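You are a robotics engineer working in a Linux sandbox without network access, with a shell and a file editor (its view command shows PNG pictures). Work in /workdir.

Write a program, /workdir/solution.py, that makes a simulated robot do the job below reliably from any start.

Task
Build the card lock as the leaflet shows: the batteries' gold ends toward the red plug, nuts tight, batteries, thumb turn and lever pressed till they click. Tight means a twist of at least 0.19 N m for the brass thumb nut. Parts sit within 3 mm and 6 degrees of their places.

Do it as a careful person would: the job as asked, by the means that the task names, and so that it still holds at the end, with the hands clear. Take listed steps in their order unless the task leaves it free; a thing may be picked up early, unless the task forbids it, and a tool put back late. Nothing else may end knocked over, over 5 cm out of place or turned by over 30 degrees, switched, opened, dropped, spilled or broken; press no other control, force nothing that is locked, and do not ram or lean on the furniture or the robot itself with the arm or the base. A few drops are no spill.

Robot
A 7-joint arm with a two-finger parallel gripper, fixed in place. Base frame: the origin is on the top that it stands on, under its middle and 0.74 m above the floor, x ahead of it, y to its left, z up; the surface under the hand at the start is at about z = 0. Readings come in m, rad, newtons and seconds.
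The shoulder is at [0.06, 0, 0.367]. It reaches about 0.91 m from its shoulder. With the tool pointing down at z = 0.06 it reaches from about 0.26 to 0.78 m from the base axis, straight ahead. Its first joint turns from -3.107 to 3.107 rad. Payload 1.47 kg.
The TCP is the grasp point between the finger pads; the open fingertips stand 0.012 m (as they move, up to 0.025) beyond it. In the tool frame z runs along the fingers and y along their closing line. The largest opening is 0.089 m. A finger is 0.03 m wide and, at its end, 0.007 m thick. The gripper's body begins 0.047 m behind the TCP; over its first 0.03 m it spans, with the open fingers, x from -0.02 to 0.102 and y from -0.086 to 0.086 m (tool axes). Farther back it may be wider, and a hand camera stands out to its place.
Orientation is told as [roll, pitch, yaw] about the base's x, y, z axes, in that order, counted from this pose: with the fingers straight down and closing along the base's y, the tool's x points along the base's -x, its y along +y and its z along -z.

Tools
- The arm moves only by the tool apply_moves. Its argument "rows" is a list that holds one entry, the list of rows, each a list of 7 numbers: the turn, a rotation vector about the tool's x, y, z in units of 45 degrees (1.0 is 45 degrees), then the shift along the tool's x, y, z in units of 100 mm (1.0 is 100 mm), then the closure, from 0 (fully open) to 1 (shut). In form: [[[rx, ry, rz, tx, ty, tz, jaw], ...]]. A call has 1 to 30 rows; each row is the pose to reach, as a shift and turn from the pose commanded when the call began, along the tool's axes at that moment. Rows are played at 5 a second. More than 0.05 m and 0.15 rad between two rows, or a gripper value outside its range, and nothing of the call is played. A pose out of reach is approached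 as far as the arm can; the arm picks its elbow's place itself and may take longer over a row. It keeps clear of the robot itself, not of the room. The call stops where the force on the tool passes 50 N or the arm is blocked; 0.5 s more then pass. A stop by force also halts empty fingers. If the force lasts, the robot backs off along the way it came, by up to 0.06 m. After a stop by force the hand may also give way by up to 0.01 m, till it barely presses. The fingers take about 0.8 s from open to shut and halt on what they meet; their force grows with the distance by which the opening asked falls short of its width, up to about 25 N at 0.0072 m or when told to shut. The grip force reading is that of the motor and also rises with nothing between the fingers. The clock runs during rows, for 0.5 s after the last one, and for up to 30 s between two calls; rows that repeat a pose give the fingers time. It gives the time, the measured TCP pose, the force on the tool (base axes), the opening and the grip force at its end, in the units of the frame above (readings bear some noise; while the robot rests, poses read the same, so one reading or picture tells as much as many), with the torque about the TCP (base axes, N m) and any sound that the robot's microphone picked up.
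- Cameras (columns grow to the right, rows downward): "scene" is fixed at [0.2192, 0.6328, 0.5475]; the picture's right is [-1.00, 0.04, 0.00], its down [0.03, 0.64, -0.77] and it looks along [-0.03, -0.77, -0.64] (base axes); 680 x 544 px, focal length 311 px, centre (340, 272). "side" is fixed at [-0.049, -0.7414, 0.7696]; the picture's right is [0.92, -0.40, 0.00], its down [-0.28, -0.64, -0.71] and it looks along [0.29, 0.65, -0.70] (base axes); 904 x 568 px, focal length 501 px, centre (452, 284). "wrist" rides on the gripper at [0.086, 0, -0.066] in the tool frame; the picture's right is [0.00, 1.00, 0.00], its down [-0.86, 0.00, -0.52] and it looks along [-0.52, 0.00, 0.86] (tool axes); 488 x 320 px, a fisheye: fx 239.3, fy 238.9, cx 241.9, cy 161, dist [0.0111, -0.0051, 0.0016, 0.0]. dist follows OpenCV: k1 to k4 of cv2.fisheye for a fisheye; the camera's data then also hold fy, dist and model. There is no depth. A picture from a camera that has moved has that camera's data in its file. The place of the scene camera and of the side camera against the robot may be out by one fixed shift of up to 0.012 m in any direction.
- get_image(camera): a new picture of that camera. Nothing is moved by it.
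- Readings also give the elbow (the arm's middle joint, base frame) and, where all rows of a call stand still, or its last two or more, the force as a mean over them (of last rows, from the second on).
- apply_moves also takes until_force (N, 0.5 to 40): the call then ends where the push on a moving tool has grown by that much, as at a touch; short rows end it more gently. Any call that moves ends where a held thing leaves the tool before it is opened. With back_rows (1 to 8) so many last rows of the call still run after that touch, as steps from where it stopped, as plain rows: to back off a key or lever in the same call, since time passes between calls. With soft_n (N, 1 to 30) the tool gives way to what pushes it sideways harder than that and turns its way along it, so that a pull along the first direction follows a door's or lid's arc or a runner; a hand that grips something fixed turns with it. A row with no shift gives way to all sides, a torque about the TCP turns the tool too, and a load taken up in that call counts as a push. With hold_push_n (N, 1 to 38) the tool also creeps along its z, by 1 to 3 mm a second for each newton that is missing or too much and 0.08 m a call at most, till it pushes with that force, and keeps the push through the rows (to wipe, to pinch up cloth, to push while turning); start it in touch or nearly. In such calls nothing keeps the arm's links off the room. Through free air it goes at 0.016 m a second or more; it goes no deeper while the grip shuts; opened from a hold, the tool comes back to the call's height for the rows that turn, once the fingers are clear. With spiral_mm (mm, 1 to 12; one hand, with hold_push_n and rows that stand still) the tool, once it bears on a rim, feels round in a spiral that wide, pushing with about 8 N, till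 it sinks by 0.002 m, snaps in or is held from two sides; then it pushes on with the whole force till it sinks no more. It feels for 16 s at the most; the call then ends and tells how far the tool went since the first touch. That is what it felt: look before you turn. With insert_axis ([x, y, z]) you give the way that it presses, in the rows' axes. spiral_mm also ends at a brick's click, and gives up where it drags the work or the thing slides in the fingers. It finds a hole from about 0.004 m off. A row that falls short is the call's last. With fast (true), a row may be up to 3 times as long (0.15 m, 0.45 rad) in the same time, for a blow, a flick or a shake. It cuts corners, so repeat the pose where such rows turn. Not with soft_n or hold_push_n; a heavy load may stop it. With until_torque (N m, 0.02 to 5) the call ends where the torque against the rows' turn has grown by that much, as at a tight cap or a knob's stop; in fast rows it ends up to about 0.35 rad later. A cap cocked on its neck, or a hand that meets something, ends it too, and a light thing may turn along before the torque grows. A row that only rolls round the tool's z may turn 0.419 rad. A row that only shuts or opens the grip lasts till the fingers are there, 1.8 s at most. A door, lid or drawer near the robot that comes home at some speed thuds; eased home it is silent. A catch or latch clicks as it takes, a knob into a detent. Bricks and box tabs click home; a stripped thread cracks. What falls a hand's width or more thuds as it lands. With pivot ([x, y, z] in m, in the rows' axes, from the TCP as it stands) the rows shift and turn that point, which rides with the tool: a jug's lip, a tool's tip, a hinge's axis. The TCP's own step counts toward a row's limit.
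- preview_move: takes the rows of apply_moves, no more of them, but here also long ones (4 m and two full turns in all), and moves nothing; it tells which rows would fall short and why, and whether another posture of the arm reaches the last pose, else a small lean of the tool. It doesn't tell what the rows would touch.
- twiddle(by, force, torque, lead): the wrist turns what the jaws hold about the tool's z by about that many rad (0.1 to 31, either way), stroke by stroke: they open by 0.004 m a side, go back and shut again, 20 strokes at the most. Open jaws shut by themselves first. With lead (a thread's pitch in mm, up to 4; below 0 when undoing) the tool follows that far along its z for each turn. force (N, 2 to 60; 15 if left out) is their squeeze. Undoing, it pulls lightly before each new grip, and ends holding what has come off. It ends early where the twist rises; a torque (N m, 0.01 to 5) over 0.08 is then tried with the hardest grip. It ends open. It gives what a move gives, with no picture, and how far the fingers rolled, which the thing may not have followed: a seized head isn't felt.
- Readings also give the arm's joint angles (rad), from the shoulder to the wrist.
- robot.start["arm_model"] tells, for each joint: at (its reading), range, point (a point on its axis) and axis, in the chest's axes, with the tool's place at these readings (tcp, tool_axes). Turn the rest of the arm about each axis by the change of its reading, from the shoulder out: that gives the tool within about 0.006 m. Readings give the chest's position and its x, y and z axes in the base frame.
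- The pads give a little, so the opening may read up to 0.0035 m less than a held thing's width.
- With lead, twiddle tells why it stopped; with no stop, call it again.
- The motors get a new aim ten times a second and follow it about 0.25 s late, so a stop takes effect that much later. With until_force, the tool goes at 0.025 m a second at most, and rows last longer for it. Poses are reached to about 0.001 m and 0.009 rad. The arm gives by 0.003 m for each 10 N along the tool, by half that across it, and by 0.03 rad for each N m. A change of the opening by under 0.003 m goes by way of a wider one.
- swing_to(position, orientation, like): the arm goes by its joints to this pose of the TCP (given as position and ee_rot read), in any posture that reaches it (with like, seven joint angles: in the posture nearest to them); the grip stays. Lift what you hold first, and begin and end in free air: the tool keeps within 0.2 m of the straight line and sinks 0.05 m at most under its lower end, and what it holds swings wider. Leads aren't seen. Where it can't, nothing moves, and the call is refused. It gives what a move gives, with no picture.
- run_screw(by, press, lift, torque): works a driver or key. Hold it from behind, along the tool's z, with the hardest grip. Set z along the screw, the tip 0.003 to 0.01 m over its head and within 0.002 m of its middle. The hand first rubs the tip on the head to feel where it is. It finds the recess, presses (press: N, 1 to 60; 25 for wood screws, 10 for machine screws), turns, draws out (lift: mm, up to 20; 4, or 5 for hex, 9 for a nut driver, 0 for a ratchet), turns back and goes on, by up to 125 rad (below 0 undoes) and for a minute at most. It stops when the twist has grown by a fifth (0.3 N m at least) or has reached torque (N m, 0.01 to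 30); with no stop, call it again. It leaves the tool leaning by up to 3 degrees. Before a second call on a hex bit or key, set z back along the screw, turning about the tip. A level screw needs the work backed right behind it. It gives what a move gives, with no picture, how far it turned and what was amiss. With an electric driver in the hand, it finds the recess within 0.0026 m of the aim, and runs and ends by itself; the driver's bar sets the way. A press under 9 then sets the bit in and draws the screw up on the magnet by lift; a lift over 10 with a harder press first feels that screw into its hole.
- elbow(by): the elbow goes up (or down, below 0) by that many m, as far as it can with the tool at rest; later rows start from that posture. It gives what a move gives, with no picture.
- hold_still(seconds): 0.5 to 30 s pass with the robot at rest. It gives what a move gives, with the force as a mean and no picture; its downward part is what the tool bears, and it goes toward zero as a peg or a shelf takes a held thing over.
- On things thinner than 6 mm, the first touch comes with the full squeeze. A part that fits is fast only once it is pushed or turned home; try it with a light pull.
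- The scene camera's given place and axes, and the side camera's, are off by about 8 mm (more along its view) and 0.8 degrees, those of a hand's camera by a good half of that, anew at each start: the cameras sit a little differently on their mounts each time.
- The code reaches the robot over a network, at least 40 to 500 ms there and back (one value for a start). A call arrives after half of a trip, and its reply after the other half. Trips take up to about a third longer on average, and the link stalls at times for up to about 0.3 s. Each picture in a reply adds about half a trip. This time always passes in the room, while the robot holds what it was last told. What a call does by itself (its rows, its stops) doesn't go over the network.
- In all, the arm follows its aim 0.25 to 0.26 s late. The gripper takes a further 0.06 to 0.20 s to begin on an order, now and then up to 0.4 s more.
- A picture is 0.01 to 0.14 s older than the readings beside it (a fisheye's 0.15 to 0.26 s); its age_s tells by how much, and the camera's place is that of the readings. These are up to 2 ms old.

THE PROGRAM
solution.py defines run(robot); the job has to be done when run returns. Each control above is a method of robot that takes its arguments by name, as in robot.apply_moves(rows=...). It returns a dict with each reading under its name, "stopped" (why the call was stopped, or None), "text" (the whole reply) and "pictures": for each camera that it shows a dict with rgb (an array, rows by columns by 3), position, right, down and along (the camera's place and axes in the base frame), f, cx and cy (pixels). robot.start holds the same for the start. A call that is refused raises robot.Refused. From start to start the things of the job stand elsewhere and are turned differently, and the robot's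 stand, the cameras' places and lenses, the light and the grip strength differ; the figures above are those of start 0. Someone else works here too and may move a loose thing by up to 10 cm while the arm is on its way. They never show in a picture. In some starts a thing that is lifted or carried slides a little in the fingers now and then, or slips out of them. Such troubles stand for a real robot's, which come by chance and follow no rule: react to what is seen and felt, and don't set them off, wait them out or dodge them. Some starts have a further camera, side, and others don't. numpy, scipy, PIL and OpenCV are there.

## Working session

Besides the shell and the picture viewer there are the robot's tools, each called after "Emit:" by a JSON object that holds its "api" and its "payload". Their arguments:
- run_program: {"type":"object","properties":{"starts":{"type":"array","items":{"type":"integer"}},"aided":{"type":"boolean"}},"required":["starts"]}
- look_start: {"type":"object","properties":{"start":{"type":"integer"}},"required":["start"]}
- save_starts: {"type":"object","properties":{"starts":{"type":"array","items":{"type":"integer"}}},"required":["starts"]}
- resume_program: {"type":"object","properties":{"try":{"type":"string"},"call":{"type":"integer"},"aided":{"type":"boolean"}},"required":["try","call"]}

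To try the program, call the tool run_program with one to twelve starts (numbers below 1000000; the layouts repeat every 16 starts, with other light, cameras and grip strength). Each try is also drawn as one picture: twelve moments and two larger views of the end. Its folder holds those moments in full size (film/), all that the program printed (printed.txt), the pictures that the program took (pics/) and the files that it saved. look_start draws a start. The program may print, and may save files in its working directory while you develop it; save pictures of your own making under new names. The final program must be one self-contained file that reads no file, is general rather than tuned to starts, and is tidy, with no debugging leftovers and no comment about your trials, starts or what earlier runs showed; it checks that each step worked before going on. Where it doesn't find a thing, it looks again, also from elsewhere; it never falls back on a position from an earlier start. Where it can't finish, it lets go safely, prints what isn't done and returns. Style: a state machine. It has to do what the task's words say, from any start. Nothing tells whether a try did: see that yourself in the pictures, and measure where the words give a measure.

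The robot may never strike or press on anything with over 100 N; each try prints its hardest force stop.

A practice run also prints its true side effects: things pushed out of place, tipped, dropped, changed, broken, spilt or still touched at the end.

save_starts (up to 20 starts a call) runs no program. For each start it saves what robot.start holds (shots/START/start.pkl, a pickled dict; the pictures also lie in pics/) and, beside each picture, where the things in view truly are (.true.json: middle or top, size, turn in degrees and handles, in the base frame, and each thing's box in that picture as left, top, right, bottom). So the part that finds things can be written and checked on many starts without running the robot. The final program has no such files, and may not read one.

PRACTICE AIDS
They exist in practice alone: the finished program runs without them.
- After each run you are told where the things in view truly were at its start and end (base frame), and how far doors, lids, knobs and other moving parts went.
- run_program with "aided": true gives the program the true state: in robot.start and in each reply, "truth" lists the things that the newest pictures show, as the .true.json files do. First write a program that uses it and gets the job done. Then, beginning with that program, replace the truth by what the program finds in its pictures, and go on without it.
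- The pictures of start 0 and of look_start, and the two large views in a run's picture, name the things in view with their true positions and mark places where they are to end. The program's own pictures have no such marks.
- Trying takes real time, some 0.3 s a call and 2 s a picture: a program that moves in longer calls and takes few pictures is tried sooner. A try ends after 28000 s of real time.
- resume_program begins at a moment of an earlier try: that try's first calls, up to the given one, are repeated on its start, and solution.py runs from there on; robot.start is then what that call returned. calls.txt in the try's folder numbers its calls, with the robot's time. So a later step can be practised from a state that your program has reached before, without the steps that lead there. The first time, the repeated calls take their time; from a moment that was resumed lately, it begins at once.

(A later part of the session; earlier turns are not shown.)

```bash
cd /workdir/dev; cat p3_plan.py; cat t107.py
```

```text
# ---------------------------------------------------------------- choosing a grasp

BACK_OFF = 0.06
TABLE_TOP = box(0, 0, 4000, 4000, -100, 0)
# hold is the tool's pose in the part's frame; landing is the part's pose over the origin if it is put down on the table.
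Grasp = namedtuple("Grasp", "hold width opening cost landing")
Plan = namedtuple("Plan", "cost thing grasp entry")  # entry is the posture from which the hand goes in


def exact_grasps(kind):
    """The upright grasps, with which a part can be fitted."""
    return sorted((Grasp(flat(grip.x * MM, grip.y * MM, grip.tips * MM + fingertip(grip.width * MM), grip.yaw + flip) @ FINGERS_DOWN,
                         grip.width * MM, (grip.width + 2 * grip.gap) * MM, grip.cost, np.eye(4))
                   for grip in kind.grips for flip in (0, PI)), key=lambda grasp: grasp.cost)


def pinch(kind, T, recipe):
    """A grasp with one pad on the point of the part's shell that the recipe names; None if it wouldn't hold."""
    pick, (flip, skew, roll, lean, aside, depth, gap) = norm(kind.shell.points - recipe[:3]).argmin(), recipe[3:]
    down, gap = -T[2, :3], max(gap, 0.002)
    y = unit(carry(pose(turn=skew * down), kind.shell.normals[pick]) + roll * down) * np.sign(flip)
    if abs(y @ down) > 0.6 or abs(lean) > 1.2:
        return None
    x = unit(np.cross(y, down))
    frame = pose(kind.shell.points[pick])
    frame[:3, :3] = np.c_[x, y, np.cross(x, y)] @ about(1, lean)
    frame = frame @ flat(aside, 0, depth)
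    lowest = carry(T @ frame, CUBE * (0.016, gap + 0.007, 0))[:, 2].min()
    frame = frame @ flat(0, 0, min(0, (lowest - 1.6 * MM) / -(T @ frame)[2, 2]))

    points = carry(inverse(frame), kind.shell.points)
    inset = np.minimum(0.016 - abs(points[:, 0]), -points[:, 2])
    between = np.flatnonzero((inset > -0.5 * MM - kind.radius / 25) & (points[:, 2] > -0.04))
    if not len(between):
        return None
    between = between[points[between, 1].argsort()]
    between = min(np.split(between, np.flatnonzero(np.diff(points[between, 1]) > 0.012) + 1), key=lambda run: abs(points[run, 1]).min())
    low, high = points[between[[0, -1]], 1]
    contacts = [between[(abs(points[between, 1] - side) < 0.3 * MM) & (inset[between] > 0)] for side in (low, high)]
    if not all(map(len, contacts)):
        return None
    first, last = (np.array([end(points[contact][:, ::2], 0) for contact in contacts]) for end in (np.min, np.max))
    width, bite = high - low, min(inset[contact].mean() for contact in contacts)
    slant = norm((first.max(0) - last.min(0)).clip(0)) / (width + 1e-9)
    if bite < 1.5 * MM or slant > 0.5 or not 0.005 < width < WIDEST - 2 * gap:
        return None

    frame = frame @ flat(0, (low + high) / 2)
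    hold, reach = frame @ flat(0, 0, -fingertip(width)), width / 2 + gap + 0.007
    if (carry(T @ frame, CUBE * (0.016, reach, 0))[:, 2].min() < 1.5 * MM
            or clearance(balls_at(hold, hand_balls(width + 2 * gap)), kind.hull) < 0.002):
        return None
    lever = norm(carry(inverse(frame), kind.middle)[::2] - (first.max(0) + last.min(0)) / 2)
    cost, landing = best_landing(kind, hold, width + 2 * gap, width)
    cost += 0.003 / bite + 30 * lever + 3 * slant + 1.5 * abs(skew) + 0.5 * abs(roll) + 0.4 * tilt_of(T @ hold @ FINGERS_DOWN) + 0.001 / gap
    return Grasp(hold, width, width + 2 * gap, cost, landing) if np.isfinite(cost) else None


def best_landing(kind, hold, opening, width):
    """How to put down a part held like this so that it ends as upright as can be: the cost and the part's pose.
    The hand leans only so far, so the part may have to topple or to fall the last of the way."""
    wanted = kind.rests @ hold[:3, :3]
    leans = np.minimum(np.arccos(wanted[:, 2:].clip(-1, 1)), np.radians((68, 65, 62, 58, 50, 42, 33)))[..., None]
    own = (unit(wanted * (1, 1, 0))[:, None] * np.sin(leans) + UP * np.cos(leans)).reshape(-1, 3)
    downs = own @ hold[:3, :3].T
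    ends = kind.falls_to(downs + np.reshape((0, 0.1, 0.18, 0.26), (4, 1, 1)) * unit((downs - kind.falls_to(downs)).round(3)))
    upset = np.arccos((-ends @ np.array(kind.rolls)[:, :3, 2].T).max(-1).clip(-1, 1))
    balls = np.vstack([finger_balls(width), finger_balls(opening), BODY_BALLS + (0, 0, 0, 0.007)])
    corners = kind.shell.points[::3] - kind.middle
    heights = (downs @ corners.T).max(1)
    hover = ((own @ (balls[:, :3] - carry(inverse(hold), kind.middle)).T + balls[:, 3]).max(1) + 2 * MM - heights).clip(0)
    fall = heights - (ends[0] @ corners.T).max(1)
    costs = 3 * upset[0] + 2.5 * np.maximum(upset, upset[0]).mean(0) + 3 * norm(ends[0] - downs) + 150 * (hover + fall) + 0.5 * (1 - own[:, 2])
    best = np.where(hover > 0.009, np.inf, costs).argmin()
    return costs[best] if hover[best] <= 0.009 else np.inf, shifted(kind.standing(downs[best]), UP * hover[best])


def pinches(part, solids, rng):
    """Grasps that are good enough to bring a part to a better place and to right it, the best first.
    They are drawn at random, and those that are cheap and have room are varied further, for longer where it is tight."""
    shell, count, found = part.kind.shell, 5000, []
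    odds = shell.areas * (abs(shell.normals @ part.T[2, :3]) < 0.55)
    recipes = np.c_[rng.choice(shell.points, count, p=odds / odds.sum()),
                    rng.uniform((-1, -0.7, -0.4, -1.15, -0.014, 0.002, 0.002), (1, 0.7, 0.4, 1.15, 0.014, 0.016, 0.007), (count, 7))]
    recipes[:, 4:7] *= rng.choice((0.1, 0.4, 1, 1), (count, 3))
    for generation in range(30):
        for recipe in recipes:
            grasp = pinch(part.kind, part.T, recipe)
            if grasp:
                way = np.array([backed_off(part.T @ grasp.hold, back) for back in (0, 0.009, 0.024)])
                lack = max(0, 0.001 - min(room_at(way, grasp.opening, solids)))
                found.append((grasp.cost + lack / (0.5 * MM), lack, grasp, recipe))
        found.sort(key=lambda row: row[0])
        if not found or generation > 6 and found[0][1] < 0.2 * MM:
            break
        recipes = np.repeat([row[3] for row in found[:round(20 + 150 * 0.6 ** generation)]], 10, 0)
        spreads = rng.choice((0.1, 0.3, 1), (len(recipes), 1)) * (rng.random(recipes.shape) < 0.6)
        recipes += spreads * rng.normal(size=recipes.shape) * (0.003, 0.003, 0.003, 0, 0.15, 0.1, 0.2, 0.004, 0.003, 0.001)
    return [grasp for _, lack, grasp, _ in found if lack < 0.001]


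def shoves(part, solids, rng):
    """Places for the shut fingertips from which they can shove a part to where there is more room for the hand."""
    balls, middle, found = part_balls(part.kind, inverse(part.T)), carry(part.T, part.kind.middle), []
    hand = np.array([(0, 0, 0.03, 0.02), (0, 0, 0.085, 0.045), (0, 0, 0.15, 0.08)]) + (*middle, 0)
    floor, fingers, paths = carry(part.T, part.kind.corners)[:, 2].min(), finger_balls(0), []
    for heading in np.arange(36) * PI / 18:
        steps = np.arange(13)[:, None, None] * (0.01 * np.cos(heading), 0.01 * np.sin(heading), 0, 0)
        room = clearance(balls + steps, solids + STAND)
        gains = clearance(hand + steps, solids + STAND).clip(max=0.03) * 100 - 10 * norm(steps[:, 0])
        gains[np.minimum.accumulate(room) < min(room[0] - 0.002, 0.003)] = -np.inf
        paths.append((gains.max() - gains[0], heading, steps[gains.argmax(), 0, :3]))
    for gain, heading, path in [row for row in paths if row[0] > 0.3] * 150:
        T = flat(*middle, heading + rng.integers(2) * PI + rng.normal(0, 0.25)) @ pose(turn=(*rng.normal(0, 0.4, 2), 0))
        T = T @ FINGERS_DOWN @ flat(0, 0, -fingertip(0))
        T = shifted(T, UP * (floor + 0.0065 - carry(T, fingers[:, :3])[:, 2].min()))
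        way = np.array([backed_off(T, back) for back in (0, 0.012, 0.024)])
        setbacks = -np.arange(0, part.kind.radius + 0.04, 0.004)[:, None] * unit(path)
        is_clear = clearance(balls_at(way, fingers).reshape(-1, 4) + np.pad(setbacks, ((0, 0), (0, 1)))[:, None], part.hull()) > 0.002
        start = setbacks[len(is_clear) - is_clear[::-1].argmin()] if is_clear[-1] and not is_clear.all() else None
        if start is not None and tilt_of(T @ FINGERS_DOWN) < 1.0:
            room = min(room_at(np.array([shifted(T, start + share * path) for share in np.linspace(0, 1, 7)]), 0, solids))
            askew = 1 - abs(unit(T[:2, 1]) @ unit(path[:2]))
            cost = 0.5 * tilt_of(T @ FINGERS_DOWN) + 5 * askew - gain - 200 * min(room, 0.004)
            found += [Grasp(inverse(part.T) @ shifted(T, start), 0, 0, cost, pose(path))] * int(room > 0)
    return sorted(found, key=lambda grasp: grasp.cost)


def part_balls(kind, hold):
    """A held part as balls, in the tool's frame."""
    rows = []
    for solid in placed(kind.hull, inverse(hold)):
        size = max(solid.half.min(), 0.004)
        ticks = [np.linspace(-1, 1, int(np.ceil(half / size - 1.01)) + 1) * max(half - size, 0) for half in solid.half]
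        rows += [(*centre, size * 1.15) for centre in carry(solid.T, list(itertools.product(*ticks)))]
    return np.array(rows)


def backed_off(T, distance=BACK_OFF):
    return T @ flat(0, 0, -distance)


def room_at(poses, width, solids):
    """How much more room than they need there is for the hand by the robot, for the fingers, and for the hand's body."""
    balls = balls_at(poses, hand_balls(width))
    return (clearance(balls, STAND).min() - 0.002, clearance(balls[..., :-len(BODY_BALLS), :], solids).min() - 0.0005,
            clearance(balls[..., -len(BODY_BALLS):, :], solids + [TABLE_TOP]).min() - 0.004)


def way_in(T, entry, width, solids, shunned, near=None):
    """The posture at `entry` from which a straight move reaches T, and its cost; None if that way isn't clear."""
    stack = np.array([shifted(T, (entry[:3, 3] - T[:3, 3]) * share) for share in (0, 0.15, 0.4, 0.7, 1)])
    room = np.array(room_at(stack, width, solids))
    if room.min() < 0:
        return None, np.inf
    space, tried = Space(hand_balls(width), solids + [TABLE_TOP], shunned), []
    while len(tried) < 4:
        q, cost = space.posture(T, near, 0.15, unlike=tried)
        if q is None:
            break
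        first, _ = space.posture(entry, q, margin=0.006)
        if first is not None and abs(first - q)[[1, 3, 4, 5]].max() < 0.8:
            return first, cost + ((0.012, 0.0035, 0.016) - room).clip(0) @ (100, 200, 30)
        tried.append(q)
    return None, np.inf


def source_kind(step):
    return BLOCK if step.kind is SPINDLE else step.kind


def pin_of(step):
    """The point of a part that has to be centred, in its own frame."""
    return (TAIL_PIN - step.seat[:3, 3]) * bool(step.leeway)


def seats_of(step, lock):
    return [lock @ step.seat @ flat(0, 0, 0, 2 * PI * k / step.kind.repeats) for k in range(step.kind.repeats)]


def nearest_twin(kind, T, near):
    """Of the poses that look just like T, the one closest to `near`."""
    period = 2 * PI / kind.repeats
    return T @ flat(0, 0, 0, wrap(yaw_of(T) - yaw_of(near), period) - (yaw_of(T) - yaw_of(near)))


def is_near(kind, T, near):
    """Whether a grasp planned for one pose will do for the other."""
    turn = wrap(yaw_of(nearest_twin(kind, T, near)) - yaw_of(near))
    return norm((T - near)[:2, 3]) < 0.005 and (kind.is_round or abs(turn) < 0.3)


def centred(kind, held, grasp):
    """A part's pose in the hand once the pads have pushed it to their middle and, if it has flats, squared it."""
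    meant = inverse(grasp.hold)
    out = held.copy() if kind is CAM else pose(held[:3, 3], turn_of(meant))
    out[1, 3] = meant[1, 3]
    return out


def azimuth_of(point):
    return np.arctan2(point[1] - SHOULDER[1], point[0] - SHOULDER[0])


def spots_in_reach():
    """A grid of the places on the table where a part could be fetched."""
    spots = level_grid(SHOULDER, 0.005, 0.025, 32).reshape(-1, 3)
    return spots[(norm(spots - SHOULDER) < 0.88) & (spots[:, 0] > -0.35) & (STAND[1].distance(spots) > 0.005)]
exec(open('/workdir/dev/t71.py').read())
job=snap('033_start114',448,'choose'); th=job.scene.of_kind(BATTERY)[0]; part=job.part_at(th); print(np.degrees(yaw_of(part.T)),part.T[:3,3],job.scene.base.T[:2,3],np.degrees(yaw_of(job.scene.base.T)))
t=time.time(); G=shoves(part,job.scene.obstacles(th),job.rng); print(len(G),time.time()-t)
for g in G[:12]:
    T=part.T@g.hold; e,c=job.way_to(th,g); print(round(g.cost,2),g.landing[:2,3]*1e3,T[:3,3]*1e3,np.degrees(angles_of(T)).round(),e,c)
```

```bash
cd /workdir/dev; cat p5_job.py | sed -n 1,330p
```

```text
# ---------------------------------------------------------------- the job

HOVER = 0.014
NUT_TORQUE = 0.28
MOST_SETBACKS, MOST_STATES = 16, 400  # for one step
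LOW_THINGS = box(0, 0, 4000, 4000, -100, 25)  # what may lie on the table unseen
TAPS = [(radius * np.cos(angle), radius * np.sin(angle), 0) for radius, count in ((0, 1), (0.0012, 6), (0.0024, 11))
        for angle in np.arange(count) * 2 * PI / count]


class Job:
    """The state machine. Each state is a method that returns the next one; a Setback leads to `recover`."""

    def __init__(self, robot):
        self.arm, self.camera, self.scene = Arm(robot), Camera(robot.start), Scene()
        self.rng, self.todo, self.flaws = np.random.default_rng(0), list(STEPS), []
        self.unseen = self.focus = None  # the spots of the table that are still to be looked at, and where to begin
        self.views = []  # the first views of the room
        self.before, self.datum = [], None  # postures with their views of the lock after the last step; the lock in them
        self.has_overview = False
        self.begin_step()

    def begin_step(self):
        self.shunned, self.entry = [], None  # postures that didn't work, and the one last gone to
        self.source = self.part = self.grasp = self.after_take = None  # what is fetched, and how
        self.held = self.target = self.above = None  # the part's pose in the hand, its seat and the posture over that
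        self.trim = np.zeros(3)  # how far the hand's idea of the seat is out
        self.is_astray, self.stray = False, None  # whether the part has left its place, and how it was found lying
        self.clues, self.followed = [], []  # where it may be, and where it has been looked for closely
        self.evidence, self.expected = [], []  # views of the lock since it was lost, and its pose if it was put down
        self.states = self.setbacks = self.sweeps = self.hunts = self.tries = self.regrips = 0

    def run(self):
        state = self.find_lock
        while state:
            self.states += 1
            if state != self.finish and (self.states > MOST_STATES or self.setbacks > MOST_SETBACKS):
                state = self.finish
            try:
                state = state()
            except (Setback, self.arm.robot.Refused) as setback:
                print("Setback:", setback)
                self.setbacks += 1
                self.shunned += [self.entry] * (isinstance(setback, OutOfReach) and self.entry is not None)
                state = None if state == self.finish else self.recover
        undone = self.flaws + [f"{step.kind.name} not fitted" for step in self.todo]
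        print("Not done: " + ", ".join(undone) if undone else "The lock is built.")

    @property
    def step(self):
        return self.todo[0]

    # ------------------------------------------------------------ getting about and looking

    def space(self):
        balls = hand_balls(self.arm.width)
        if self.held is not None:
            balls = np.vstack([balls, part_balls(self.part.kind, inverse(self.held))])
        return Space(balls, self.scene.obstacles() + [LOW_THINGS], self.shunned)

    def travel(self, goal):
        """Goes to the posture, in pieces short enough to leave the robot no choice of way; tells whether it got there."""
        self.entry = goal
        for attempt in range(5):
            space, higher = self.space(), shifted(self.arm.aim, UP * 0.04)
            if attempt in (2, 4) and clearance(balls_at(higher, space.balls), STAND + space.solids) > 0.01:
                self.arm.move(higher, until_force=6.0)
            way = space.route(self.arm.q, goal)
            if way is None:
                break
            pieces = [q for a, b in zip([self.arm.q] + way, way)
                      for q in np.linspace(a, b, int(abs(b - a)[:6].max() / 1.2) + 2)[1:]]
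            refused = next((q for q in pieces if not self.arm.swing(q)), None)
            if refused is None:
                return True
            self.shunned.append(refused)
        self.shunned.append(goal)
        return False

    def view(self):
        return View(self.camera, self.arm.picture(), self.arm.at, self.arm.width)

    def look_at(self, point, distance, yaws=None, leans=(0.3, 0.1, 0.5, -0.1, -0.4, 0.8)):
        """A view with the point near its middle, or None if there is no such place for the hand."""
        space, best = self.space(), (np.inf, None)
        screens = [solid for solid in self.scene.covers() if solid.distance(point) > 0.015]
        ahead = carry(self.camera.mount, np.array([0, -0.13, 0.99]) * distance)
        yaws = azimuth_of(point) + PI + np.arange(-3, 5) * PI / 4 if yaws is None else yaws
        for (rank, lean), yaw in itertools.product(enumerate(leans), yaws):
            T = flat(0, 0, 0, yaw) @ pose(turn=(0, lean, 0)) @ FINGERS_DOWN
            T = shifted(T, point - T[:3, :3] @ ahead)
            if (0.2 * rank < best[0] and clearance(balls_at(T, space.balls), space.solids) > 0.02
                    and not hidden(point[None], (T @ self.camera.mount)[:3, 3], screens, -0.008)[0]):
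                q, cost = space.posture(T, self.arm.q, 0.1, 0.025)
                best = (cost + 0.2 * rank, q) if cost + 0.2 * rank < best[0] else best
        return self.view() if best[1] is not None and self.travel(best[1]) else None

    def open_spots(self):
        return self.unseen[np.array([self.scene.on_table(spot) for spot in self.unseen], bool)]

    def look_further(self):
        """A view of the part of the table that is next to be looked at, or None when nothing is left."""
        self.arm.open_to(WIDEST)
        while True:
            spots = self.open_spots()
            if not len(spots):
                return None
            point = spots[((norm(spots[:, None] - spots) < 0.15) @ np.exp(-norm(spots - self.focus) / 0.2)).argmax()]
            self.unseen = self.unseen[norm(self.unseen - point) > 0.05]
            view = self.look_at(point, 0.32)
            if view:
                return view

    def look_at_lock(self):
        """Views of the lock from the same places as before: rows of the posture, the new view and the earlier one."""
        self.arm.open_to(WIDEST)
        rows = sorted(self.before, key=lambda row: norm(row[0] - self.arm.q))
        return [(q, self.view(), earlier) for q, earlier in rows if self.travel(q)]

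    def tick_off(self, view):
        spots = self.unseen
        self.unseen = spots[~(view.shows(view.project(spots)) & ~hidden(spots, view.eye, self.scene.covers(), 0.003)
                              & (norm(spots - view.eye) < min(0.48, 1.45 * view.eye[2])))]

    def observe(self, view):
        self.scene.observe(view)
        self.tick_off(view)

    def suspect(self, point, radius):
        """Something has changed round this point, so it has to be looked at again."""
        spots = spots_in_reach()
        self.focus = point * [1, 1, 0]
        self.unseen = np.unique(np.vstack([self.unseen, spots[norm(spots - self.focus) < radius]]), axis=0)

    # ------------------------------------------------------------ states: getting to know the room

    def find_lock(self):
        arm, scene = self.arm, self.scene
        arm.open_to(WIDEST)
        arm.rise(max(0, 0.32 - arm.aim[2, 3]), step=0.04, rest=0)
        self.views = []
        for azimuth, radius in ((-0.6, 0.3), (0.6, 0.3), (0, 0.3), (-1.3, 0.35), (1.3, 0.35), (-0.5, 0.45), (0.5, 0.45)):
            point = carry(flat(*SHOULDER[:2], 0, azimuth), (radius, 0, 0)) + self.rng.normal(0, 0.02 * bool(self.setbacks), 3)
            view = self.look_at(point, 0.42, [azimuth + PI], [0.2])
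            self.views += [view] * (view is not None)
            if len(self.views) > 1:
                self.camera.table_tone = table_tone(self.views)
                for view in self.views:
                    scene.map_table(view)
                    scene.find_base(view)
                if scene.base:
                    scene.find_leaflet(self.views)
                    return self.calibrate
        raise Setback("the lock base wasn't found")

    def calibrate(self):
        """Looks at the base from several sides, and fits its pose and the camera's place on the hand together."""
        scene, near, given = self.scene, [], self.camera.mount
        for x, yaw in ((0.1, 0), (0.1, PI / 2), (0.1, PI), (-0.1, PI), (-0.1, PI / 2), (-0.1, 0)):
            yaws = yaw_of(scene.facing) + yaw + np.array([0, 0.4, -0.4])
            view = self.look_at(carry(scene.facing, (x, 0, 0.047)), 0.19, yaws, [0, 0.2, -0.2])
            near += [view] * (view is not None)
        self.views += near
        fit = fit_base_and_mount(scene.base.T, near, self.views)
        if fit.match < 0.78:
            scene.base, self.camera.mount = None, given
            raise Setback("the lock base doesn't match its pictures")
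        scene.base.T, scene.table = fit.T, scene.table[:0]
        scene.find_leaflet(self.views)
        self.unseen, self.focus = spots_in_reach(), fit.T[:3, 3]
        for view in self.views:
            scene.map_table(view)
        for view in self.views:
            self.observe(view)
        return self.record

    def record(self):
        """Takes the first views of the lock against which each step is checked."""
        scene = self.scene
        yaws = yaw_of(scene.facing) + np.array([-2, -1.57, -1.14, 1.14, 1.57, 2])
        for x, leans in ((-0.09, [0.4, 0.2]), (0.0, [-0.1, 0.8, 0.1]), (0.09, [0.4, 0.2]))[len(self.before):]:
            view = self.look_at(carry(scene.facing, (x, 0, 0.05)), 0.24, yaws, leans)
            self.before += [(self.arm.q, view)] * (view is not None)
        if len(self.before) < 2:
            raise Setback("the lock can't be viewed")
        self.datum = refine(BASE.looks, scene.base.T, [view for _, view in self.before], ON_SEAT, (3, 2, 1.5, 1.5)).T
        return self.survey

    def survey(self):
        """Looks closely at what is in doubt, and where it hasn't looked yet, until the parts needed are known."""
        scene = self.scene
        needed = [source_kind(step) for step in self.todo[:1 if self.has_overview else None]]
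        missing = [kind for kind in needed if sum(thing.is_sure for thing in scene.of_kind(kind)) < needed.count(kind)]
        if not missing:
            self.has_overview, self.sweeps = True, 0
            return self.choose
        doubtful = [thing for kind in missing for thing in scene.of_kind(kind) if not thing.is_sure and thing.visits < 2]
        if doubtful:
            doubtful[0].visits, doubtful[0].grade = doubtful[0].visits + 1, min(doubtful[0].grade, 2.0)
            self.arm.open_to(WIDEST)
            view = self.look_at(doubtful[0].T[:3, 3] + 0.01 * UP, 0.27 - 0.04 * doubtful[0].visits)
        else:
            view = self.look_further()
        if view:
            self.observe(view)
        return self.survey if view or doubtful else self.start_afresh

    def start_afresh(self):
        """The table has been looked over in vain: forgets what may be mistaken, and looks once more."""
        if self.has_overview:
            self.sweeps += 1
            self.scene.things = [thing for thing in self.scene.things if thing.is_sure and (thing.kind.radius > 0.05 or self.sweeps != 2)]
            self.suspect(self.focus, 2.0)
        self.has_overview = True
        return self.survey if self.sweeps < 3 else self.begin_hunt

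    # ------------------------------------------------------------ states: fetching a part

    def part_at(self, thing):
        if thing is self.stray:
            return thing
        if thing.kind is BLOCK:
            return Thing(SPINDLE, thing.T @ flat(0, 0, 0.004))
        lifted = any(solid.distance(thing.T[:3, 3]) < 0 for tray in self.scene.of_kind(TRAY) for solid in tray.hull()[:1])
        return Thing(thing.kind, flat(*thing.T[:2, 3], 0.004 * lifted, yaw_of(thing.T)))

    def seat_for(self, hold, width):
        """The cheapest of the step's seats for a part held like this: its cost, its pose and the posture above it."""
        step, solids, best = self.step, self.scene.obstacles(), (np.inf, None, None)
        for seat in seats_of(step, self.scene.base.T):
            T = seat @ hold
            lowest = shifted(T, UP * (0.011 if step.kind is BATTERY else step.rest))
            q, cost = way_in(lowest, shifted(T, UP * (step.rise + HOVER)), width + 0.006, solids, self.shunned,
                             None if self.held is None else self.arm.q)
            best = (cost, seat, q) if cost < best[0] else best
        return best

    def way_to(self, thing, grasp, near=None):
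        T = self.part_at(thing).T @ grasp.hold
        solids = self.scene.obstacles(thing) + placed(BLOCK.hull[:1], thing.T) * (thing.kind is BLOCK)
        return way_in(T, backed_off(T), grasp.opening, solids, self.shunned, near)

    def exact_plans(self, thing):
        """The grasps with which the thing can be both taken and fitted."""
        for grasp in exact_grasps(self.step.kind) * bool(tilt_of(thing.T) < 0.01):
            if self.way_to(thing, grasp)[0] is not None:
                seat_cost, seat, above = self.seat_for(grasp.hold, grasp.width)
                if seat is not None:
                    entry, cost = self.way_to(thing, grasp, above)
                    yield Plan(grasp.cost + cost + seat_cost - thing.trust, thing, grasp, entry)

    def rough_plans(self, thing):
        """The grasps with which the thing can at least be taken."""
        part, others = self.part_at(thing), self.scene.obstacles(thing)
        for grasp in pinches(part, others, self.rng):
            if clearance(balls_at(part.T @ grasp.hold, finger_balls(grasp.width)), others) > 0.0005:
                entry, cost = self.way_to(thing, grasp)
                if entry is not None:
                    yield Plan(grasp.cost + cost, thing, grasp, entry)

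    def sources(self):
        return [self.stray] if self.stray else [thing for thing in self.scene.of_kind(source_kind(self.step)) if thing.is_sure]

    def choose(self):
        """Picks the part and the grasp for the next step, and goes there."""
        scene, things = self.scene, self.sources()
        for plans_for, self.after_take in ((self.exact_plans, self.bring), (self.rough_plans, self.set_down)):
            plans = [plan for thing in things for plan in itertools.islice(plans_for(thing), 60) if plan.entry is not None]
            if plans:
                _, self.source, self.grasp, entry = min(plans, key=lambda plan: plan.cost)
                self.arm.open_to(self.grasp.opening)
                if not self.travel(entry):
                    raise Setback(f"no way to the {self.step.kind.name}")
                return self.approach
        for thing in scene.things:
            if any(norm((thing.T - other.T)[:2, 3]) < 0.15 for other in things):
                thing.grade = thing.visits = 0
        raise Setback(f"no grasp for the {self.step.kind.name}")

    def measure_source(self):
        """Looks at the part to be taken once more; tells whether it still lies about where the grasp was planned."""
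        kind, planned, grade = self.source.kind, self.part_at(self.source).T, self.source.grade
        self.source.grade = 0
        self.observe(self.view())
        self.source.grade = self.source.grade or grade
        for thing in self.scene.of_kind(kind):
            if is_near(kind, thing.T, planned):
                self.source, thing.T = thing, nearest_twin(kind, thing.T, planned)
                return True
        self.suspect(planned[:3, 3], 0.13)
        return False

    def approach(self):
        """Measures the part from close by, twice on the way down, and follows it if it has moved a little."""
        arm, entry = self.arm, self.arm.aim
        for distance in (0.025, 0.004):
            if self.source is not self.stray and not self.measure_source():
                arm.must_move(entry, rest=0)
                return self.survey
            self.part = self.part_at(self.source)
            T = self.part.T @ self.grasp.hold
            if distance > 0.01:
                arm.must_move(backed_off(T, distance + 0.02), rest=0)
                arm.must_move(backed_off(T, distance), step=0.01, until_force=6.0)
        self.reach(T)
        return self.take

    def reach(self, T):
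        """The last of the way to a grasp."""
        self.arm.must_move(self.arm.corrected(backed_off(T, 0.004)), step=0.004, until_force=6.0)
        self.arm.move(self.arm.corrected(T), step=0.002, until_force=4.0)

    def grip(self, slack=0.003):
        arm, part = self.arm, self.part
        held, arm.has_clicked = inverse(arm.at) @ part.T, False
        arm.open_to(0)
        if arm.width < 0.003 or not -0.0015 - slack < arm.width - self.grasp.width < slack:
            raise Setback(f"the fingers closed to {arm.width / MM:.0f} mm on the {part.kind.name}")
        self.held = centred(part.kind, held, self.grasp)

    def take(self):
        arm = self.arm
        self.grip(0.003 if self.after_take == self.bring else 0.004 + 0.25 * self.grasp.width)
        self.scene.things = [thing for thing in self.scene.things if thing is not self.source or thing.kind is BLOCK]
        self.focus, self.is_astray, self.stray = self.part.T[:3, 3], True, None
        self.tries, self.hunts, self.followed = 0, 0, []
        arm.must_move(shifted(backed_off(arm.aim, 0.016), UP * 0.004), step=0.005, rest=0)
        arm.must_move(backed_off(arm.aim, BACK_OFF - 0.02))
```

```bash
cd /workdir/dev; cat p5_job.py | sed -n 330,640p
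```

```text
        arm.must_move(backed_off(arm.aim, BACK_OFF - 0.02))
        return self.after_take

    def free_places(self):
        """Poses for the held part on open table in easy reach, the near ones first."""
        kind, scene, spots = self.part.kind, self.scene, spots_in_reach()
        reach = norm((spots - SHOULDER)[:, :2])
        spots = spots[(reach > 0.27) & (reach < 0.6)]
        unknown = norm(spots[:, None] - self.unseen).min(1, initial=1) < 0.03
        outline, solids = part_balls(kind, np.eye(4)), scene.obstacles() + STAND
        margin = max(0.045 - 0.006 * self.setbacks, 0.015)
        for spot in spots[np.argsort(norm(spots - self.arm.at[:3, 3]) + 0.1 * self.rng.random(len(spots)) + unknown)]:
            for yaw in self.rng.permutation(8) * PI / 4:
                T = flat(*spot[:2], 0, yaw) @ self.grasp.landing
                balls = balls_at(T, outline)
                if clearance(balls, solids) > margin and all(scene.on_table(ball, 2 * margin) for ball in balls):
                    yield T

    def set_down(self):
        """Puts the part on a free place, as upright as it can, where it can be taken properly."""
        arm, solids, ways = self.arm, self.scene.obstacles(), []
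        for place in itertools.islice(self.free_places(), 400):
            T = place @ self.grasp.hold
            entry, cost = way_in(T, shifted(backed_off(T, 0.045), UP * 0.02), self.grasp.opening, solids, self.shunned, arm.q)
            ways += [(cost, entry, T)] * (entry is not None)
            if len(ways) > 20:
                break
        _, entry, T = min(ways, key=lambda way: way[0], default=(0, None, None))
        if entry is None or not self.travel(entry):
            raise Setback(f"no way to put the {self.part.kind.name} down")
        if arm.move(shifted(T, UP * 0.005), 0.005, until_force=4.0):
            arm.push(arm.corrected(shifted(T, -UP * 0.001)), 3.0)
        self.expected = [self.part.kind.settled(arm.at @ self.held)]
        self.focus = carry(self.expected[0], self.part.kind.middle)
        self.let_go(self.grasp.opening)
        self.suspect(self.focus, 0.2)
        self.clues, self.evidence = [self.focus], []
        return self.hunt

    def let_go(self, width):
        self.arm.open_to(max(self.arm.width, width))
        self.held = None
        self.arm.call("hold_still", seconds=1.0)
        self.arm.retreat(0.05)

    # ------------------------------------------------------------ states: fitting a part

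    def bring(self):
        _, self.target, self.above = self.seat_for(inverse(self.held), self.grasp.width)
        if self.above is None:
            raise Setback(f"the {self.step.kind.name} can't be fitted as it is held")
        return self.align if self.travel(self.above) else self.bring

    def align(self):
        """Measures how far the part has slid down in the fingers; small differences are left to the sense of touch."""
        kind, view = self.part.kind, self.view()
        if self.arm.width < self.grasp.width - 0.005:
            raise Setback(f"the {kind.name} is no longer in the fingers")
        slack = (0.002 if kind is COVER else 0.0005, 0.0003, 0.002, 0, 0.04 * (kind is COVER), 0.1 * (kind is CAM))
        fits = {slide: refine(placed(kind.looks, self.held), view.tool @ flat(0, 0, slide), [view], slack, (4, 3, 2, 1.5))
                for slide in (0, 0.003, 0.006, 0.009)}
        fit = fits[max(fits, key=lambda slide: fits[slide].match - 10 * slide)]
        change = np.r_[(inverse(view.tool) @ fit.T)[:3, 3], turn_of(inverse(view.tool) @ fit.T)]
        change *= abs(change) > np.maximum(3 * fit.spread, (0.0012, 1, 0.0015, 1, 0.05, 0.01))
        if fit.match > 0.45 and fit.spread[2] < 0.001:
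            self.held = pose((*change[:2], max(change[2], 0)), change[3:]) @ self.held
        return self.lower

    def height_left(self):
        return (self.arm.at @ self.held)[2, 3] - self.target[2, 3] - self.step.rest

    def lower(self):
        arm, T = self.arm, self.target @ inverse(self.held)
        for above in (0.006, 0.002):
            if not arm.move(arm.corrected(shifted(T, UP * (self.step.rise + above))), 0.003, until_force=5.0):
                break
        return self.insert

    def insert(self):
        """Pushes the part lightly onto its seat; if it stands on a rim, taps round for the hole."""
        arm, step = self.arm, self.step
        for count, tap in enumerate(TAPS):
            T = shifted(self.target @ inverse(self.held), np.array(tap) * (1 + 0.4 * self.tries) + self.trim)
            if count:
                height = UP * (self.height_left() + step.rest + 0.002)
                arm.rise(0.002, rest=0)
                arm.move(arm.corrected(shifted(T, height)), 0.002, until_force=4.0)
            arm.push(arm.corrected(shifted(T, UP * (step.rest - 0.007))), 4.5)
            if self.height_left() < 0.004:
                return self.tighten if step.fastening == "thread" else self.centre if step.leeway else self.release
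        self.tries += 1
        arm.must_move(shifted(self.target @ inverse(self.held), UP * (step.rise + HOVER)), step=0.005)
        if self.tries > 1:
            raise Setback(f"the {step.kind.name} doesn't go on")
        return self.align

    def centre(self):
        """Holds a part that has play just clear of its seat, and brings it to the middle by the arm's readings."""
        arm, pin = self.arm, pin_of(self.step)
        wanted = shifted(self.target, self.trim + UP * (self.height_left() + 0.001))
        T = wanted @ inverse(self.held)
        for tolerance in np.arange(0.0002, 0.001, 0.00003):
            arm.must_move(T)
            miss = carry(wanted, pin) - carry(arm.at @ self.held, pin)
            if norm(miss[:2]) < tolerance or norm(arm.force[:2]) > 5:
                break
            T = shifted(T, 0.6 * miss * (1, 1, 0))
        return self.release

    def tighten(self):
        """Screws the nut down in bouts; each begins with the fingertips well clear of the cover."""
        arm = self.arm
        for _ in range(5):
            if arm.screw(NUT_TORQUE):
                return self.release
            arm.rise(self.target[2, 3] + 0.0075 + fingertip(self.grasp.width) - arm.aim[2, 3], step=0.002)
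        self.let_go(self.grasp.opening)
        raise Setback("the nut doesn't get tight")

    def release(self):
        arm = self.arm
        if self.step.fastening == "push":
            arm.push(shifted(arm.aim, -UP * 0.012), 18.0, 0.001)
        self.part.T = shifted(arm.at @ self.held, -UP * self.height_left()) if self.step.leeway else self.target
        self.let_go(self.grasp.width + 0.008)
        return self.press if self.step.fastening == "press" else self.verify

    def press(self):
        """Presses the part home with the shut fingertips."""
        arm, kind = self.arm, self.step.kind
        T = self.target @ flat(0, 0, kind.height + fingertip(0), yaw_of(self.grasp.hold @ FINGERS_DOWN)) @ FINGERS_DOWN
        arm.open_to(0)
        for _ in range(2):
            if not arm.has_clicked:
                arm.must_move(shifted(T, UP * 0.025))
                arm.push(arm.corrected(shifted(T, -UP * 0.012)), 3.0)
                arm.push(shifted(arm.aim, -UP * 0.018), 30.0, 0.001)
        arm.must_move(shifted(T, UP * 0.045))
        return self.verify

    def measure_seat(self, rows):
        """How surely the views show the part on its seat, and how far off it lies there."""
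        step, scene = self.step, self.scene
        seat, is_cover = self.datum @ step.seat, step.kind is COVER
        fit = refine(step.kind.looks[:2] if is_cover else step.kind.looks, seat, [view for _, view, _ in rows],
                     np.add(ON_SEAT, (0, 0, 0.001 * (not is_cover), 0, 0, 0)), (4, 3, 2, 1.5, 1.5),
                     placed(BASE.looks[4:], self.datum) * bool(step.seat[2, 3] < 0.07))
        evidence = [Evidence(step.kind, view, scene, earlier) for _, view, earlier in rows]
        guess = Locator(step.kind, seat[:3, 3], evidence, scene.hulls(), self.rng).weigh(fit.T, fit)
        return guess.certainty, carry(fit.T, pin_of(step)) - carry(seat, pin_of(step))

    def verify(self):
        """Looks at the lock: the part has to be on its seat, centred if it has play, and to have clicked if it should."""
        step, rows = self.step, self.look_at_lock()
        if len(rows) < 2:
            raise Setback("the lock can't be viewed")
        certainty, miss = self.measure_seat(rows)
        if certainty < (0.6 if step.kind is BATTERY else 0.4) or (abs(miss) > (0.0035, 0.0035, 0.0022)).any():
            raise Setback(f"the {step.kind.name} isn't on its seat")
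        flaw = ("off centre" if step.leeway and norm(miss[:2]) > step.leeway + 0.00004 * self.regrips else
                "not clicked" if step.fastening in ("press", "push") and not self.arm.has_clicked else None)
        if flaw and self.regrips < (7 if step.leeway else 3):
            if step.leeway:
                self.adjust_trim(miss)
            return self.regrip
        self.flaws += [f"{step.kind.name} {flaw}"] * bool(flaw)
        self.before = [(q, view) for q, view, _ in rows]
        self.scene.fitted.append(Thing(step.kind, self.target))
        self.todo.pop(0)
        self.begin_step()
        return self.survey if self.todo else self.finish

    def adjust_trim(self, miss):
        """Learns from a part that lies off its seat; less so along the closing line, where each grip centres it anew."""
        pin, across = pin_of(self.step), (self.target @ self.grasp.hold)[:3, 1]
        change = (carry(self.part.T, pin) - carry(self.target, pin) - miss).clip(-0.003, 0.003) * (1, 1, 0) - self.trim
        self.trim += 0.9 * change - 0.45 * (change @ across) * across

    def regrip(self):
        """Takes hold of the part again where it lies on its seat."""
        self.regrips += 1
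        self.arm.open_to(self.grasp.width + 0.008)
        if not self.travel(self.above):
            raise Setback(f"no way to the {self.step.kind.name}")
        if self.step.fastening == "press":
            return self.press
        T = self.part.T @ self.grasp.hold
        self.arm.must_move(self.arm.corrected(backed_off(T, 0.025)), step=0.008, until_force=6.0)
        self.reach(T)
        self.grip()
        return self.insert

    # ------------------------------------------------------------ states: finding a part that is lost

    def note_clues(self, evidence):
        """Keeps the patches in a view that could be the part."""
        size = self.step.kind.shell.areas.sum() / 4
        for area, middle, _ in sorted(evidence.clues(), key=lambda clue: abs(np.log(clue[0] / size))):
            if (0.1 < area / size < 5 and self.scene.on_table(middle, 0.005)
                    and all(norm((middle - clue)[:2]) > 0.025 for clue in self.clues)):
                self.clues.append(middle)

    def begin_hunt(self):
        """Looks for what has changed on and round the lock."""
        self.is_astray, self.stray, self.clues, self.expected = True, None, [], []
        self.evidence = [Evidence(self.step.kind, view, self.scene, earlier) for _, view, earlier in self.look_at_lock()]
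        for evidence in self.evidence:
            self.note_clues(evidence)
        if self.above is not None and not self.clues:
            self.clues.append(carry(self.target, self.step.kind.middle))
        return self.hunt

    def hunt(self):
        """Follows up the clues and looks for more, outward from where the part was lost: first near, then everywhere."""
        self.clues = sorted((clue for clue in self.clues if sum(norm((clue - spot)[:2]) < 0.025 for spot in self.followed) < 3),
                            key=lambda clue: norm((clue - self.focus)[:2]))
        if self.clues and norm((self.clues[0] - self.focus)[:2]) < norm(self.open_spots() - self.focus).min(initial=2) + 0.1:
            return self.inspect
        view = self.look_further()
        if view:
            self.tick_off(view)
            self.note_clues(Evidence(self.step.kind, view, self.scene))
        if view or self.clues:
            return self.hunt
        self.hunts, self.followed = self.hunts + 1, []
        if self.hunts > 1:
            self.scene.things = [thing for thing in self.scene.things if thing.trust >= SURE and thing.kind is not self.step.kind]
        self.suspect(self.focus, 2.0)
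        return self.finish if self.hunts > 2 else self.choose if self.sources() else self.begin_hunt

    def inspect(self):
        """Looks at a clue closely from three sides, and makes out whether it is the part and how that lies."""
        scene, kind, point = self.scene, self.step.kind, self.clues.pop(0)
        self.arm.open_to(WIDEST)
        views = (self.look_at(point, distance + 0.5 * kind.radius, azimuth_of(point) + yaw + np.array([0, 0.5, -0.5]),
                              [0.1, 0.3, -0.15, 0.55, 0.9])
                 for distance in (0.175, 0.24, 0.32) for yaw in (1.05, PI, -1.05, 0, -2.1, 2.1))
        evidence = [Evidence(kind, view, scene) for view in itertools.islice(filter(None, views), 3)]
        evidence += self.evidence * any(thing.hull()[0].distance(point) < 0.05 for thing in [scene.base] + scene.of_kind(COVER))
        self.followed.append(point)
        if len(evidence) < 2:
            return self.hunt
        seats = [shifted(self.target, UP * height) for height in {0, self.step.rest}] if self.above is not None else []
        guess = Locator(kind, point, evidence, scene.hulls(), self.rng).best(seats, self.expected)
        self.expected = []
        self.followed += [point] * int(guess.certainty < 0.5) * 2
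        if guess.certainty - 0.3 * max(guess.doubt, 0) < 0.55:
            return self.hunt
        T = flat(*guess.T[:3, 3], yaw_of(guess.T)) if tilt_of(guess.T) < 0.07 else guess.T
        if seats and tilt_of(T) < 0.01 and is_near(kind, T, self.target) and T[2, 3] < self.target[2, 3] + self.step.rise + 0.003:
            self.part.T = flat(*T[:3, 3], yaw_of(self.target))
            return self.regrip
        if tilt_of(T) < 0.01 and T[2, 3] < 0.002 and kind is not SPINDLE:
            self.is_astray, found = False, Thing(kind, flat(*T[:2, 3], 0, yaw_of(T)), 3.0, SURE + 0.2)
            found.area = kind.shell.areas.sum() / 4
            scene.things = [thing for thing in scene.things if not overlap(thing, found)] + [found]
        else:
            self.stray = Thing(kind, T)
        return self.choose

    # ------------------------------------------------------------ states: setbacks and the end

    def is_holding(self):
        return self.held is not None and self.arm.jaw == 1 and abs(self.arm.width / self.grasp.width - 1) < 0.4

    def recover(self):
        """Gets clear. A part that is still held is put down; one that was lost is looked for."""
        arm, self.shunned = self.arm, self.shunned[-8:]
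        if self.datum is None:
            return self.find_lock if self.unseen is None else self.record
        if self.is_holding():
            return self.set_down
        place = arm.at[:3, 3] if self.held is None else (arm.at[:3, 3] + self.focus) / 2
        self.suspect(place, 0.15 + norm(place - arm.at[:3, 3]))
        self.held, self.focus = None, arm.at[:3, 3] * (1, 1, 0)
        if self.source in self.scene.things:
            self.source.grade = self.source.visits = 0
        arm.open_to(max(arm.width + 0.006, self.grasp.opening if self.grasp else 0))
        if arm.at[2, 3] < 0.16:
            arm.retreat(0.05)
        return self.begin_hunt if self.is_astray else self.survey

    def finish(self):
        """Lets go of what is held, on a free place or else on what lies below, and lifts the hand clear."""
        arm = self.arm
        for put_down in (self.set_down, lambda: arm.push(shifted(arm.aim, -UP * arm.aim[2, 3]), 3.0, 0.003)):
            with suppress(Setback, arm.robot.Refused):
                if self.is_holding():
                    put_down()
        arm.open_to(arm.width + 0.006)
        arm.retreat(0.04)


def run(robot):
    Job(robot).run()
```

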